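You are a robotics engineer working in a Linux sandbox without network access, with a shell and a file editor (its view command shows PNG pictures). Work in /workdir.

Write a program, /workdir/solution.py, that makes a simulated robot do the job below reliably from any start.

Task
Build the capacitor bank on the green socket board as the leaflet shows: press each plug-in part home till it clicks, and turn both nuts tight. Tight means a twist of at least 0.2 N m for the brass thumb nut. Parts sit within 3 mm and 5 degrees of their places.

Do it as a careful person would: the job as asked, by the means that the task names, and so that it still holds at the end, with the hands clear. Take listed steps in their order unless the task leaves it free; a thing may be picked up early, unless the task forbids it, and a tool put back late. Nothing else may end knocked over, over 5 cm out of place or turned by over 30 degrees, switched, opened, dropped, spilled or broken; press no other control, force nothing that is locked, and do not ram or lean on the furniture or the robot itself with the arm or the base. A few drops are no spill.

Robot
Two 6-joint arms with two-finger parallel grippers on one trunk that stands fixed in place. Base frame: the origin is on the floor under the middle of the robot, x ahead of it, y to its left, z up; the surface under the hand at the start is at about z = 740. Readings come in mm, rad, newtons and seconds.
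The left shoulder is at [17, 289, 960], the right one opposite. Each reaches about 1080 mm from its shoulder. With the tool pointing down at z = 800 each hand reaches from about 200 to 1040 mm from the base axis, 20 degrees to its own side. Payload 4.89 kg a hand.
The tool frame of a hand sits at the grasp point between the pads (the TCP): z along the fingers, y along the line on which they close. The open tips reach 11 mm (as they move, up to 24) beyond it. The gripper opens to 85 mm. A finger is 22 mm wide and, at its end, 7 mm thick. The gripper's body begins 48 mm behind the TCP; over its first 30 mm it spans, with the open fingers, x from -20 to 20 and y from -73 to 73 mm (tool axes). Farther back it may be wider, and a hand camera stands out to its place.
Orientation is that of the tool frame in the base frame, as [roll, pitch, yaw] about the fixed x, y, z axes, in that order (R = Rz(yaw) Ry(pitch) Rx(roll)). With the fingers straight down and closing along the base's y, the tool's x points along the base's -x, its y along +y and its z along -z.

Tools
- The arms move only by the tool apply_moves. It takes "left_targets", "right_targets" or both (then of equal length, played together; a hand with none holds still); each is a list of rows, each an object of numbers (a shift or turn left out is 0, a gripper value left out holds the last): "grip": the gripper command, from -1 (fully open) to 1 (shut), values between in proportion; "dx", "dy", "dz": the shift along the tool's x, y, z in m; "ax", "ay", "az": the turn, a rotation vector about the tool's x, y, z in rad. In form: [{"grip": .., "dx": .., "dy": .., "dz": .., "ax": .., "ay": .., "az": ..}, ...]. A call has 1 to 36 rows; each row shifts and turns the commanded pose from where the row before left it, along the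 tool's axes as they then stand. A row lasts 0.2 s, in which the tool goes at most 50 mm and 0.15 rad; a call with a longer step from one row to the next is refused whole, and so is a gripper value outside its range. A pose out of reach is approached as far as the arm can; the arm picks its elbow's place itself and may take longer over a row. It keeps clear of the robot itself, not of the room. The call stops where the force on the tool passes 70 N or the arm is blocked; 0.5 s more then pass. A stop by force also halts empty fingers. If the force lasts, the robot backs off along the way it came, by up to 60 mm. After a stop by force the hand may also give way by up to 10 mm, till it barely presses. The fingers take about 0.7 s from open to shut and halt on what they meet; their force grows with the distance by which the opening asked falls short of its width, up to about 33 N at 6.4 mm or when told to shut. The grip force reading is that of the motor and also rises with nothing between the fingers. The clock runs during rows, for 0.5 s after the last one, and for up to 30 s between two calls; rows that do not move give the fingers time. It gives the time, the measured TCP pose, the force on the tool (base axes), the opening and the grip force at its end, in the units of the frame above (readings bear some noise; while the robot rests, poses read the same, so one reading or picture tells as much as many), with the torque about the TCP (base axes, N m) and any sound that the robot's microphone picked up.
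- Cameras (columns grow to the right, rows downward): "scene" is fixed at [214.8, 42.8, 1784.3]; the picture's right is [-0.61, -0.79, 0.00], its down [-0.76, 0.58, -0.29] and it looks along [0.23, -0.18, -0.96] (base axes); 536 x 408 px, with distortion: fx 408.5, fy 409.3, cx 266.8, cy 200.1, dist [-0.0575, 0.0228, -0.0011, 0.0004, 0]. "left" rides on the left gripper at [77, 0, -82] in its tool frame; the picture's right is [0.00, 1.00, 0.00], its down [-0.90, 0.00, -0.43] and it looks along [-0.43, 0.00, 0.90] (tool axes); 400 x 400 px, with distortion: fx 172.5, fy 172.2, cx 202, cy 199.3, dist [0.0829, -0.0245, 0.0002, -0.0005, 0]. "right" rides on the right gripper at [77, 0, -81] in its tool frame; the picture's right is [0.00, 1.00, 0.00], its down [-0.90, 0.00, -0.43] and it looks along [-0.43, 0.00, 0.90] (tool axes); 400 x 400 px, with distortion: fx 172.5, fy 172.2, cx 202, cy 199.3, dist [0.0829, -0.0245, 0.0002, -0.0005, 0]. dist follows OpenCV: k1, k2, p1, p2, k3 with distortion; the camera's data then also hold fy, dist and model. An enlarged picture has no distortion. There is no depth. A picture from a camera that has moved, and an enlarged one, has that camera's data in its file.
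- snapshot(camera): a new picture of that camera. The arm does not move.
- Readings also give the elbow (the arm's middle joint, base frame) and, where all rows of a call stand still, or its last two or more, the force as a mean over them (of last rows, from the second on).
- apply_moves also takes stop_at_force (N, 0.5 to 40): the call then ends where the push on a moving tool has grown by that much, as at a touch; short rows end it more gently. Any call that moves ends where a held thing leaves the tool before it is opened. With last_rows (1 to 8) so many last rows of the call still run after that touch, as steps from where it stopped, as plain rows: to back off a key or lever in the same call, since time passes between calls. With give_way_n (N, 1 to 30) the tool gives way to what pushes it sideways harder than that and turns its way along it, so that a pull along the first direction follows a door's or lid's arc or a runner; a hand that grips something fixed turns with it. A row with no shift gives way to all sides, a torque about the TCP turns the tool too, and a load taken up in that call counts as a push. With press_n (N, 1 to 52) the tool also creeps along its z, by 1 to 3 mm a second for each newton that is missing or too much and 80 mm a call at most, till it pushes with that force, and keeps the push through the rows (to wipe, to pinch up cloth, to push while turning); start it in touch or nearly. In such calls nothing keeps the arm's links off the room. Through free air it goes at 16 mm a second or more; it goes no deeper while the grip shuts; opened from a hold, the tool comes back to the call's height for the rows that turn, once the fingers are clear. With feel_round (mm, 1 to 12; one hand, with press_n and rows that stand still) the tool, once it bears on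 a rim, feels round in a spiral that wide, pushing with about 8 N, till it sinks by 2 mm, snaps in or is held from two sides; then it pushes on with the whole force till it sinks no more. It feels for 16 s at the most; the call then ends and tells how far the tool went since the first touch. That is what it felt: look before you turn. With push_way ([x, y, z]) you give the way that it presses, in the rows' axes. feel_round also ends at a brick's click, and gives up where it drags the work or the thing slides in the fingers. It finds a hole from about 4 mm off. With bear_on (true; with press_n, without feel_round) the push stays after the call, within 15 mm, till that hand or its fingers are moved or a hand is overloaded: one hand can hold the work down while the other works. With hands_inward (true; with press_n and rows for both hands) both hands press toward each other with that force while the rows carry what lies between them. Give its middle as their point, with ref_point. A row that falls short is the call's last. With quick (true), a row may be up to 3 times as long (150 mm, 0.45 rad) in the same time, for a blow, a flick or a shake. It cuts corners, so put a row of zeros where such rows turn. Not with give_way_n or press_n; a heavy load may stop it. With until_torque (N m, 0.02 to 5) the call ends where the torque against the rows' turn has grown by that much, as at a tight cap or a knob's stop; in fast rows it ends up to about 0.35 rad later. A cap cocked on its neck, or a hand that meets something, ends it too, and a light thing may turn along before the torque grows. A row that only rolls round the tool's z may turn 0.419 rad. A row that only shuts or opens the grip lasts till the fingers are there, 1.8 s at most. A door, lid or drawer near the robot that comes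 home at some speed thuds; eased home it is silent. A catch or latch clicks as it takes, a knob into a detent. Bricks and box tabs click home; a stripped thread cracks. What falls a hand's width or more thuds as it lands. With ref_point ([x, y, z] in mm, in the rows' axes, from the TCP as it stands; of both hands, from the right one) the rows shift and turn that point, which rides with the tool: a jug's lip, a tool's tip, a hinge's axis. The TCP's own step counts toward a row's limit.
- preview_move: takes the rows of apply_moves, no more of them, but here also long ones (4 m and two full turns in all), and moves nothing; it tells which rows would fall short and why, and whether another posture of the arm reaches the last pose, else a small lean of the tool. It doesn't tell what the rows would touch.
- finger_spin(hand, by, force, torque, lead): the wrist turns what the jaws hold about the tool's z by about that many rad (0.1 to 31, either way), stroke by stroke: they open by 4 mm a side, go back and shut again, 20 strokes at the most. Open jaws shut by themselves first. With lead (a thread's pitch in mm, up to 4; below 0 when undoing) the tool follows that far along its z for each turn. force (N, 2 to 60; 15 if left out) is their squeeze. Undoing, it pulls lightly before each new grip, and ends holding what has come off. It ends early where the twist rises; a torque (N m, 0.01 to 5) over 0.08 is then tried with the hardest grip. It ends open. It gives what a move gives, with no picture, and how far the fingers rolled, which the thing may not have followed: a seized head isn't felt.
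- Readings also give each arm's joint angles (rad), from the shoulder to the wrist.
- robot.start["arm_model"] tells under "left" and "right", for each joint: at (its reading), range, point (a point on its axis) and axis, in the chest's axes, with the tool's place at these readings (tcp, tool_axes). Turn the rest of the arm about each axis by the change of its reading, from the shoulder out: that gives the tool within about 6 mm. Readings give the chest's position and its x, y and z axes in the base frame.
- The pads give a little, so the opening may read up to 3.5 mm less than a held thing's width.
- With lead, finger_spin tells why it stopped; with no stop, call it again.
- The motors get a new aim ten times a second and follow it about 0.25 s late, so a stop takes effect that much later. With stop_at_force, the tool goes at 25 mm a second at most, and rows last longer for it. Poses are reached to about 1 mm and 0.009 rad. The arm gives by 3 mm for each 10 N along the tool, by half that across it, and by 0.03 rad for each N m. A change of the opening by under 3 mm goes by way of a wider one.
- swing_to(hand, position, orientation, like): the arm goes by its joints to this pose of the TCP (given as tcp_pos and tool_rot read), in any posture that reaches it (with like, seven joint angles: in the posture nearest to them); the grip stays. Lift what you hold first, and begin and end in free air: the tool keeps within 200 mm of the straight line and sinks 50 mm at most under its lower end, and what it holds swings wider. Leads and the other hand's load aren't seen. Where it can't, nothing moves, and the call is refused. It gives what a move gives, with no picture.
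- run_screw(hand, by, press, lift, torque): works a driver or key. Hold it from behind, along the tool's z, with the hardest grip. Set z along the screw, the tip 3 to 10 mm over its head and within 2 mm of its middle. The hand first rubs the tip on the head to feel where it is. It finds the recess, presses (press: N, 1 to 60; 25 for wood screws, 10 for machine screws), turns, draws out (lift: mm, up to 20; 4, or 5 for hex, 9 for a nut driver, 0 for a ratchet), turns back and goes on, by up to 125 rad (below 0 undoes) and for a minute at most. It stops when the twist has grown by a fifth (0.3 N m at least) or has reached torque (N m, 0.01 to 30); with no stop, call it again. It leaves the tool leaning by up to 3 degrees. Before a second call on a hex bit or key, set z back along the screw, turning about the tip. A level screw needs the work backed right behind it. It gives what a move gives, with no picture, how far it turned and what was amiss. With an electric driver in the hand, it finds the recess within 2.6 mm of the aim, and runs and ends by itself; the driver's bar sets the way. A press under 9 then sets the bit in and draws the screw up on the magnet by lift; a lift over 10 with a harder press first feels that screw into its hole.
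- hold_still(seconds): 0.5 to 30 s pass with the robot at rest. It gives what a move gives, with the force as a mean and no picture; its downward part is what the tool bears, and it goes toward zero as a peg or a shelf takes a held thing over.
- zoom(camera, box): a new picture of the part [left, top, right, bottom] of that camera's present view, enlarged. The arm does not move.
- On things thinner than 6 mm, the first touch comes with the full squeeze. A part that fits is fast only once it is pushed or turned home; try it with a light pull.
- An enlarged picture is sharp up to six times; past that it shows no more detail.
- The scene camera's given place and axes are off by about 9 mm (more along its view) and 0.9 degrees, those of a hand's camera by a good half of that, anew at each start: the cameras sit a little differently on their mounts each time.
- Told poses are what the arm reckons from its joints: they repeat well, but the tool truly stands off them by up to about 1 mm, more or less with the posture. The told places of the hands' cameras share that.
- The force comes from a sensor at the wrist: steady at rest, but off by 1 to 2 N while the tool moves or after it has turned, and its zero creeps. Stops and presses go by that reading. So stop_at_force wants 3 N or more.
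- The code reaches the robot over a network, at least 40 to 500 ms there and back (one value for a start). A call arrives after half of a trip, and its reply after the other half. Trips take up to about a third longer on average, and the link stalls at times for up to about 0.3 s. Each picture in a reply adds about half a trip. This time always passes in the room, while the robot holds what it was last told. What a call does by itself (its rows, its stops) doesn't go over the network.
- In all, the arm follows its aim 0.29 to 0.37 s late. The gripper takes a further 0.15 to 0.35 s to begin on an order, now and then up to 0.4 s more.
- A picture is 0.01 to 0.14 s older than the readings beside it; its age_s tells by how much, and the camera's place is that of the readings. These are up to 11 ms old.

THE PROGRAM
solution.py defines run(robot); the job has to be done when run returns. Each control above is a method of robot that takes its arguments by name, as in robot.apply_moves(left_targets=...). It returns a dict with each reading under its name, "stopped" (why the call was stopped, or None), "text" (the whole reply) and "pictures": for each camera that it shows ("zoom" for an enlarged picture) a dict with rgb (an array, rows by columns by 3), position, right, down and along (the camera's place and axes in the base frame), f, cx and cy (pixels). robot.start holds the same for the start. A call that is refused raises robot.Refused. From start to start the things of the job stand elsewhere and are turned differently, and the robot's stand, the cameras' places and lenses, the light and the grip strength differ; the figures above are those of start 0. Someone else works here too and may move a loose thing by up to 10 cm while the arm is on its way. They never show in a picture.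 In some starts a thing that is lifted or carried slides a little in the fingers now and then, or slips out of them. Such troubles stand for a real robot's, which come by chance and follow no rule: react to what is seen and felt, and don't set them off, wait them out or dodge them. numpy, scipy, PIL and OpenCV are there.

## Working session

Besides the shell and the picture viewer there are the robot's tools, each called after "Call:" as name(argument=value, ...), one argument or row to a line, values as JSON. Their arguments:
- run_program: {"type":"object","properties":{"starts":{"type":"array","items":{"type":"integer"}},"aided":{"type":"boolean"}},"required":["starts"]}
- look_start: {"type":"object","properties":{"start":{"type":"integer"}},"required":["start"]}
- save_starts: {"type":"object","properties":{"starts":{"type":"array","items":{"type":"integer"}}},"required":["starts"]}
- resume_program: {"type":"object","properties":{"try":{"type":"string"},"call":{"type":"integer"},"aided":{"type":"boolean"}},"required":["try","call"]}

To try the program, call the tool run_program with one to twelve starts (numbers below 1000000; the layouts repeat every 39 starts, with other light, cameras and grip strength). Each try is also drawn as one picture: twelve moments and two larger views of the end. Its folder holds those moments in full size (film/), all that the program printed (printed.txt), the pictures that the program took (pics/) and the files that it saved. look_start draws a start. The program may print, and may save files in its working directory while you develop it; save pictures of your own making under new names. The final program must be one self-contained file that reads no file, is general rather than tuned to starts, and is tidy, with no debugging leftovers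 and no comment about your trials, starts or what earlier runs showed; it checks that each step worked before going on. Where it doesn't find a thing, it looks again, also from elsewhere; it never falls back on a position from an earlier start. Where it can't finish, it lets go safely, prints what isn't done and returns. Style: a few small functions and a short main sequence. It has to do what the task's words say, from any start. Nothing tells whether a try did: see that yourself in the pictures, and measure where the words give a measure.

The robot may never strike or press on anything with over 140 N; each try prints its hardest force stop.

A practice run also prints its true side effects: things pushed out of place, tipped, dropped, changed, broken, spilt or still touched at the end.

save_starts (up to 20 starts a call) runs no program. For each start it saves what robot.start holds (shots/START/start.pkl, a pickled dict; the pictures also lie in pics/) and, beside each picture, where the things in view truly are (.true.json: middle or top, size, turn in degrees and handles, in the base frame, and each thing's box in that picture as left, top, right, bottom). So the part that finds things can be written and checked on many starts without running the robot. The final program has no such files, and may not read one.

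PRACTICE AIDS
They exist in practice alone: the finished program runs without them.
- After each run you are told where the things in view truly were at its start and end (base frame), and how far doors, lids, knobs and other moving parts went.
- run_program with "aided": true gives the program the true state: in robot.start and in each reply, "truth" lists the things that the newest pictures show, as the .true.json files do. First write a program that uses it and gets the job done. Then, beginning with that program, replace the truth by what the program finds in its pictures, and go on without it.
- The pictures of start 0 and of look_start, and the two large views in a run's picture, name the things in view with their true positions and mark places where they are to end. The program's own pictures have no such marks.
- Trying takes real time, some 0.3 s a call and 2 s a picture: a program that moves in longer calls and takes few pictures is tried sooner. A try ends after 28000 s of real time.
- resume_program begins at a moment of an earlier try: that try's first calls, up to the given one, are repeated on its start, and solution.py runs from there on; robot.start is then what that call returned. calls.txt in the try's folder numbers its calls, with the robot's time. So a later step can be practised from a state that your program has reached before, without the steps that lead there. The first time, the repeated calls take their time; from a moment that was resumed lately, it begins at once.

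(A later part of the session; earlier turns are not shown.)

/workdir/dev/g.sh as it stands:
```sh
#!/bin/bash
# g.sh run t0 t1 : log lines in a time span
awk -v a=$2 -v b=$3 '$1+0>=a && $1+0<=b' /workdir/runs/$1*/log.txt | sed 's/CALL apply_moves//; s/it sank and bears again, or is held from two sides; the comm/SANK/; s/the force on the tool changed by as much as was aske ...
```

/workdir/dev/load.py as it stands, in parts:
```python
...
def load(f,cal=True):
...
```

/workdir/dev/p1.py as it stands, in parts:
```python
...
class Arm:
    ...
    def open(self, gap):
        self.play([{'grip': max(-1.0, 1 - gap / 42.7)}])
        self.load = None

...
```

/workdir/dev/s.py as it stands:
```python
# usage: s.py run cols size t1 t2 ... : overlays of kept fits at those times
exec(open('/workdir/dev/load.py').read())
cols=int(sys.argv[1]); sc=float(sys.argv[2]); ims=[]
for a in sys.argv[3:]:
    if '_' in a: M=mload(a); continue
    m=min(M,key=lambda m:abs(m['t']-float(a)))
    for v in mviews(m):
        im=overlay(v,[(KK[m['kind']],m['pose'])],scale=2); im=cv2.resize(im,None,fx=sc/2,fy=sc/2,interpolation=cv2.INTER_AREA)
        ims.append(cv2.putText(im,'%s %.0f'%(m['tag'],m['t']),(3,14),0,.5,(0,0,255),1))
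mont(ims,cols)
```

View /workdir/view/a.png

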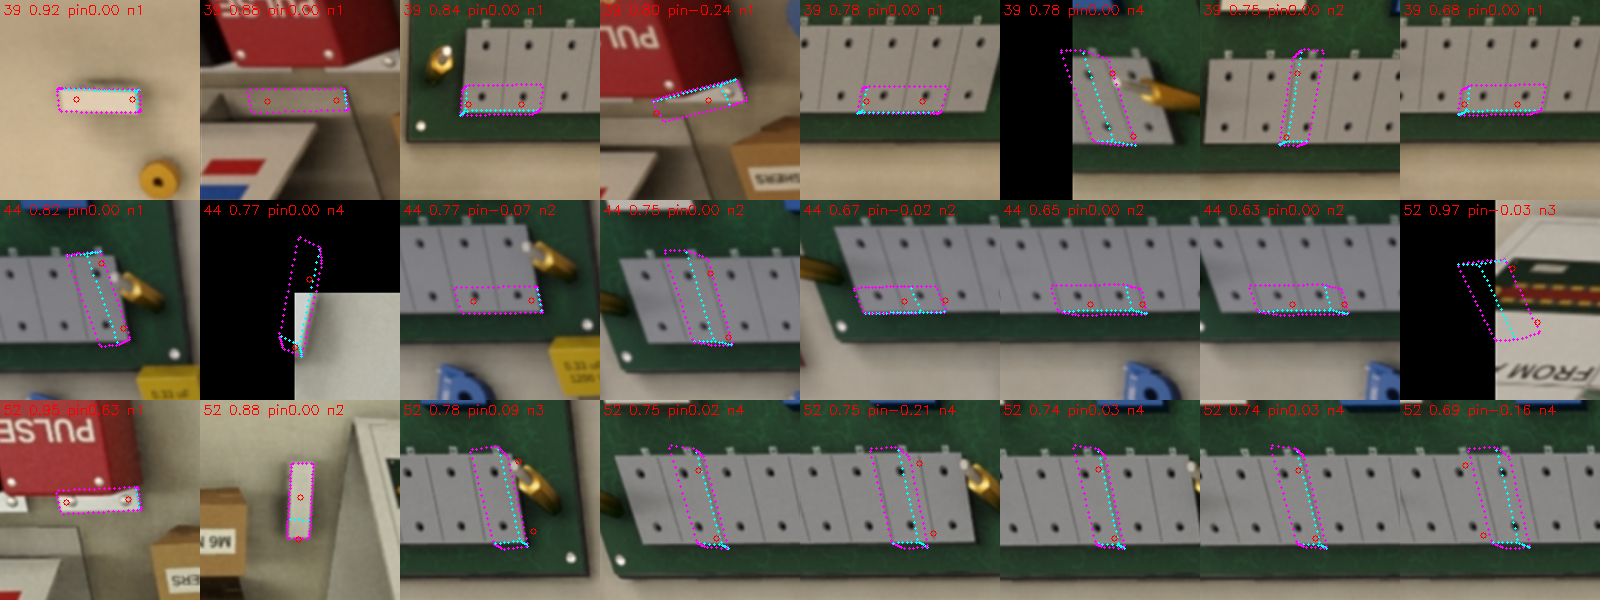

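```bash
cd /workdir; grep -h 'inspect resistor' runs/01[4-9]*/log.txt | grep -v '610\.\|609\.' | cut -c1-200; ls shots | wc -l; python - <<'E'
import json,glob,numpy as np,collections
R=collections.defaultdict(list)
for d in sorted(glob.glob('/workdir/shots/*')):
    T={}
    for f in glob.glob(d+'/**/*.true.json',recursive=True):
        j=json.load(open(f)); j=j['things'] if isinstance(j,dict) else j
        for t in j: T[(t['name'],tuple(np.round(t.get('centre',t.get('top',[0,0,0])))))]=t
    b=[t for (n,c),t in T.items() if 'board' in n]
    if not b: continue
    b=np.array(b[0]['centre'])
    for (n,c),t in T.items(): R[n].append(np.r_[np.array(c[:2])-b[:2],c[:2]])
for n,v in R.items():
    v=np.array(v); print(n[:28].ljust(28),len(v),v.min(0).round(),v.max(0).round())
E
```

```text
  776 #365  inspect resistor [659.8 -99.2 748.9] 0.93 [([660.0, -105.0, 758.0], 0.98, 'err [-0.   0.2  1.1] tilt 0.0/0')]
  824 #388  inspect resistor [507.8  46.4 757. ] 1.00 [([482.0, 49.0, 747.0], 0.98, 'err [-0.2 -0.4 -0.1] tilt 90.0/90')]
  904 #426  inspect resistor [507.8  46.4 757. ] 1.00 [([482.0, 46.0, 748.0], 0.98, 'err [-0.5 -0.7  1.5] tilt 90.0/90')]
  985 #465  inspect resistor [507.8  46.4 757. ] 1.00 [([507.0, 46.0, 757.0], 0.97, 'err [-0.8 -0.8 -0.1] tilt 0.0/0')]
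 1031 #487  inspect resistor [507.8  46.4 757. ] 1.00 [([533.0, 47.0, 747.0], 0.96, 'err [ 0.3 -1.1  0.2] tilt 90.0/90')]
 1047 #496  inspect resistor [533.3  46.9 747.2] 0.96 [([533.0, 48.0, 749.0], 0.98, 'err [ 0.3 -0.4  1.7] tilt 90.0/90')]
 1062 #505  inspect resistor [533.3  47.5 748.7] 0.98 [([533.0, 48.0, 749.0], 0.96, 'err [ 0.3 -0.3  1.8] tilt 90.0/90')]
 1078 #515  inspect resistor [533.3  47.7 748.8] 0.96 [([533.0, 47.0, 747.0], 0.98, 'err [ 0.1 -0.6  0.5] tilt 90.0/90')]
  699 #326  inspect resistor [ 659.2 -105.   758.4] 0.94 [([660.0, -105.0, 759.0], 0.99, 'err [-0.2  0.1  1.9] tilt 0.0/0')]
  771 #401  inspect resistor [669.7 -42.5 768.5] 0.81 []
  778 #406  inspect resistor [ 575.2 -297.3  765.2] 0.88 [([576.0, -297.0, 758.0], 0.92, 'err [0.4 0.5 0.5] tilt 0.0/0')]
  637 #346  inspect resistor [621.3  -2.5 768.4] 0.75 []
  644 #351  inspect resistor [ 784.  -414.7  756.2] 0.95 [([807.0, -457.0, 763.0], 0.73, '')]
  655 #356  inspect resistor [ 807.1 -189.5  767.6] 0.88 [([807.0, -189.0, 758.0], 0.93, 'err [-0.5 -0.1  0.5] tilt 0.0/0')]
39
red clamp bar                19 [-169.  -77.  431.  -97.] [-104.   28.  581.   53.]
yellow tank capacitor        114 [-283.  -81.  317. -151.] [213. 323. 849. 353.]
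blue current sensor          19 [-149. -367.  453. -397.] [124.  95. 759.  75.]
white bleeder resistor       19 [-266. -280.  334. -350.] [208. -67. 808. -37.]
brass thumb nut              38 [-241. -353.  366. -384.] [182.  73. 835. 103.]
antistatic pad               49 [ -74. -226.  526. -296.] [ 60. 253. 752. 260.]
socket board                 19 [  0.   0. 600. -70.] [  0.   0. 700.  30.]
bar rest                     14 [-161.  -77.  439.  -97.] [-104.   28.  581.   37.]
yellow patch plug            5 [  40. -411.  640. -481.] [  40. -411.  640. -381.]
small parts carton           6 [ 225. -288.  825. -358.] [ 225. -288.  825. -258.]
yellow patch lead            2 [ -74. -444.  526. -514.] [ -74. -444.  576. -464.]
```

```bash
cd /workdir; for r in 019_start44 019_start52; do echo $r; grep -E 'finger_spin|until_torque|tighten|make_fast|TROUBLE' runs/$r/log.txt | sed 's/CALL //' | tail -22 | cut -c1-290; done; tail -5 runs/019_start44/calls.txt | cut -c1-300
```

```text
019_start44
  845 #444 TROUBLE in attempt the board does not show clearly gaps [44, 23]
 1020 #500   finger_spin r {'by': 31, 'lead': 1, 'torque': 0.3} stop: None heard: None tcp [669.9, 131.9, 835.9] F [2.6, 5.3, 0.9] gap 38.8 ['fingers rolled: 17.802']
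 1084 #501   finger_spin r {'by': 31, 'lead': 1, 'torque': 0.3} stop: None heard: None tcp [669.9, 132.1, 832.8] F [2.8, 6.1, 0.8] gap 39.5 ['fingers rolled: 15.708']
 1146 #502   finger_spin r {'by': 31, 'lead': 1, 'torque': 0.3} stop: the twist at the wrist rose to the torque asked for heard: None tcp [669.9, 132.0, 831.2] F [-3.2, -4.9, -0.8] gap 38.5 ['fingers rolled: 7.749']
 1157 #505   apply_moves r {'until_torque': 0.25} stop: the torque grew by the amount asked; the commanded pose is n heard: None tcp [669.5, 132.2, 831.2] F [0.9, 1.3, 0.5] gap 25.2 []
 1158 #506  done tighten
 1273 #534   finger_spin r {'by': 31, 'lead': 1, 'torque': 0.3} stop: None heard: None tcp [668.5, -72.2, 835.3] F [3.7, 5.3, 0.6] gap 38.5 ['fingers rolled: 17.977']
 1337 #535   finger_spin r {'by': 31, 'lead': 1, 'torque': 0.3} stop: None heard: None tcp [668.6, -71.9, 832.8] F [3.8, 5.4, 1.6] gap 38.5 ['fingers rolled: 15.708']
 1399 #536   finger_spin r {'by': 31, 'lead': 1, 'torque': 0.3} stop: the twist at the wrist rose to the torque asked for heard: None tcp [668.2, -72.1, 830.9] F [-2.6, -5.7, -0.5] gap 38.5 ['fingers rolled: 7.994']
 1412 #539   apply_moves r {'until_torque': 0.25} stop: None heard: None tcp [668.3, -72.3, 830.9] F [0.7, 0.7, 0.6] gap 25.5 []
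 1427 #541   finger_spin r {'by': 31, 'lead': 1, 'torque': 0.3} stop: the twist at the wrist rose to the torque asked for heard: None tcp [668.1, -72.3, 830.8] F [1.1, 0.7, 0.2] gap 39.2 ['fingers rolled: 0.14']
 1436 #544   apply_moves r {'until_torque': 0.25} stop: None heard: None tcp [668.3, -72.4, 830.8] F [1.0, 1.4, 0.7] gap 25.5 []
 1451 #546   finger_spin r {'by': 31, 'lead': 1, 'torque': 0.3} stop: the twist at the wrist rose to the torque asked for heard: None tcp [668.1, -72.3, 830.7] F [1.2, 1.9, 0.2] gap 38.5 ['fingers rolled: 0.122']
 1461 #549   apply_moves r {'until_torque': 0.25} stop: None heard: None tcp [668.2, -72.4, 830.6] F [-0.2, 0.4, 0.2] gap 25.5 []
 1463 #550 TROUBLE in tighten the thumb nut does not get tight gaps [31, 35]
 1543 #568   finger_spin r {'by': 31, 'lead': 1, 'torque': 0.3} stop: the twist at the wrist rose to the torque asked for heard: None tcp [668.4, -72.2, 833.9] F [-3.0, -5.1, -1.8] gap 39.5 ['fingers rolled: 7.138']
 1555 #571   apply_moves r {'until_torque': 0.25} stop: None heard: None tcp [668.2, -72.3, 833.7] F [0.7, 0.3, 0.6] gap 25.9 []
 1621 #573   finger_spin r {'by': 31, 'lead': 1, 'torque': 0.3} stop: None heard: None tcp [668.3, -72.2, 830.6] F [2.1, 4.4, 0.5] gap 39.2 ['fingers rolled: 7.47']
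 1634 #574   finger_spin r {'by': 31, 'lead': 1, 'torque': 0.3} stop: the twist at the wrist rose to the torque asked for heard: None tcp [668.3, -72.0, 830.6] F [2.8, 5.0, 0.9] gap 38.5 ['fingers rolled: 0.0']
 1641 #577   apply_moves r {'until_torque': 0.25} stop: the torque grew by the amount asked; the commanded pose is n heard: None tcp [668.3, -72.3, 830.9] F [1.2, -0.1, 0.5] gap 25.2 []
 1643 #578  done tighten
 1648 #582  done make_fast
019_start52
  101 #49 TROUBLE in pick_up the capacitor is no longer where it was gaps [56, 85]
  727 #396 TROUBLE in attempt the clamp bar needs a better grip gaps [22, 57]
  901 #455   finger_spin r {'by': 31, 'lead': 1, 'torque': 0.3} stop: None heard: None tcp [619.3, 131.8, 837.3] F [-3.5, 0.8, -2.3] gap 38.8 ['fingers rolled: 17.802']
  964 #456   finger_spin r {'by': 31, 'lead': 1, 'torque': 0.3} stop: None heard: None tcp [620.0, 132.2, 835.4] F [-2.5, 0.8, -2.4] gap 38.8 ['fingers rolled: 15.708']
 1000 #457   finger_spin r {'by': 31, 'lead': 1, 'torque': 0.3} stop: the twist at the wrist rose to the torque asked for heard: None tcp [620.3, 132.3, 835.2] F [0.5, -0.8, 0.8] gap 39.7 ['fingers rolled: 4.451']
 1010 #460   apply_moves r {'until_torque': 0.25} stop: the torque grew by the amount asked; the commanded pose is n heard: None tcp [620.3, 131.9, 835.2] F [-1.2, -1.1, 1.4] gap 25.1 []
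 1012 #461  done tighten
 1115 #487   finger_spin r {'by': 31, 'lead': 1, 'torque': 0.3} stop: None heard: None tcp [620.4, -71.9, 835.9] F [-2.4, 1.1, -2.1] gap 38.1 ['fingers rolled: 17.977']
 1178 #488   finger_spin r {'by': 31, 'lead': 1, 'torque': 0.3} stop: None heard: None tcp [619.9, -71.8, 833.3] F [-2.3, 1.2, -3.1] gap 38.1 ['fingers rolled: 15.708']
 1214 #489   finger_spin r {'by': 31, 'lead': 1, 'torque': 0.3} stop: the twist at the wrist rose to the torque asked for heard: None tcp [619.7, -72.1, 832.6] F [1.7, -0.1, 0.6] gap 38.1 ['fingers rolled: 3.997']
 1218 #492   apply_moves r {'until_torque': 0.25} stop: the torque grew by the amount asked; the commanded pose is n heard: None tcp [619.6, -72.1, 832.9] F [-0.2, -0.1, 0.2] gap 25.7 []
 1220 #493  done tighten
580 1645.9 s apply_moves
581 1647.7 s apply_moves
582 1648.0 s zoom
583 1649.6 s apply_moves
584 1652.6 s apply_moves
```

```bash
cd /workdir; dev/g.sh 019_start52 690 810 170; python dev/s.py 4 1.0 019_start52 $(awk '$1>690 && $1<810 && /measure/ {print $1}' runs/019_start52/log.txt)
```

```text
  694 #375    r {'press_n': 16, 'feel_round': 4} stop: SANK heard: snap tcp [557.7, -21.9, 796.3] F [-0.1, 0.6, 1.9] gap 48.0 [' since the first touch: [-0.7, -0.2, -4.9]
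  694 #375  set_in True at [0.4 0.2 0.7]
  697 #378   let_go ag 0.98 moved [ 0.  -0.2  1. ] 0.1 err [-0.4 -0.3  0.2] tilt 0.1/2
  700 #381  plate [600.1  29.9] 0.74 yaw 0.29 [([600.0, 30.0], -90.0)]
  709 #386  inspect clamp bar [431.7  52.8 755.9] 0.96 [([431.0, 53.0, 756.0], 0.99, 'err [-0.1 -0.   0.5] tilt 0.0/0')]
  709 #386 PICK clamp bar [430.9  53.  755.5] sc 0.99 l w22 lean0.0 u-0.0 d3.0 a132 tilt 0 play 7 c3.5 -> direct
  718 #391   pick_up ag 1.00 moved [ 0. -0. -0.] 0.2 err [-0.1 -0.1  0.5] tilt 0.2/0
  727 #396  measure l 1 w22 lean2.0 u-0.3 d-2.1 a20 moved [-0.3  0.   5.1] 2.0 ag 0.84 gap 22.0 err [ 0.3  0.5 -4.2] tilt 2.5/0
  727 #396 TROUBLE in attempt the clamp bar needs a better grip gaps [22, 57]
  736 #400    l {'stop_at_force': 4} stop: TOUCH heard: None tcp [430.3, 54.8, 779.6] F [0.3, 0.6, -2.2] gap 22.0 []
  739 #402  done lay_aside
  742 #404  plate [600.3  29.9] 0.72 yaw 0.21 [([600.0, 30.0], -90.0)]
  746 #408  occupant None
  751 #412  inspect clamp bar [430.9  53.  755. ] 1.00 [([431.0, 53.0, 756.0], 0.99, 'err [ 0.1 -0.7  0.6] tilt 0.0/0')]
  751 #412 PICK clamp bar [431.1  53.3 755.6] sc 0.99 l w22 lean0.0 u-0.0 d3.0 a132 tilt 0 play 7 c3.5 -> direct
  758 #416   pick_up ag 1.00 moved [-0.1  0.1 -0.1] 0.2 err [-0.1 -0.6  0.5] tilt 0.1/0
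  767 #421  measure l 1 w22 lean1.7 u-0.3 d0.5 a88 moved [-0.3 -0.   2.5] 1.7 ag 0.84 gap 22.0 err [-0.4 -0.2 -1.8] tilt 2.2/0
  770 #424  measure l 1 w22 lean1.7 u-0.2 d0.6 a88 moved [ 0.1 -0.  -0. ] 0.0 ag 0.69 gap 22.0 err [-0.1  0.2 -1.7] tilt 0.2/2
  788 #427    l {'press_n': 9, 'feel_round': 3} stop: SANK heard: None tcp [619.8, 28.9, 821.1] F [-1.2, 1.5, 0.2] gap 22.0 [' since the first touch: [0.1, -1.6, -1.6]']
  788 #427  set_in True at [ 0.4 -1.3 -1.9]
  791 #430   let_go ag 0.82 moved [ 0.2 -0.   0.1] 0.3 err [-0.3  0.9  0.3] tilt 0.1/0
  797 #433  plate [600.2  30. ] 0.66 yaw 0.29 [([600.0, 30.0], -90.0)]
  805 #438  inspect thumb nut [ 420.2 -201.9  748.6] 1.00 [([419.0, -203.0, 750.0], 1.0, 'err [-0.4 -0.9  0.9] tilt 0.0/0')]
  805 #438 PICK thumb nut [ 418.6 -202.9  749.9] sc 1.00 r w26 lean0.0 u0.0 d5.0 a72 tilt 0 play 7 c6.1 -> direct
```

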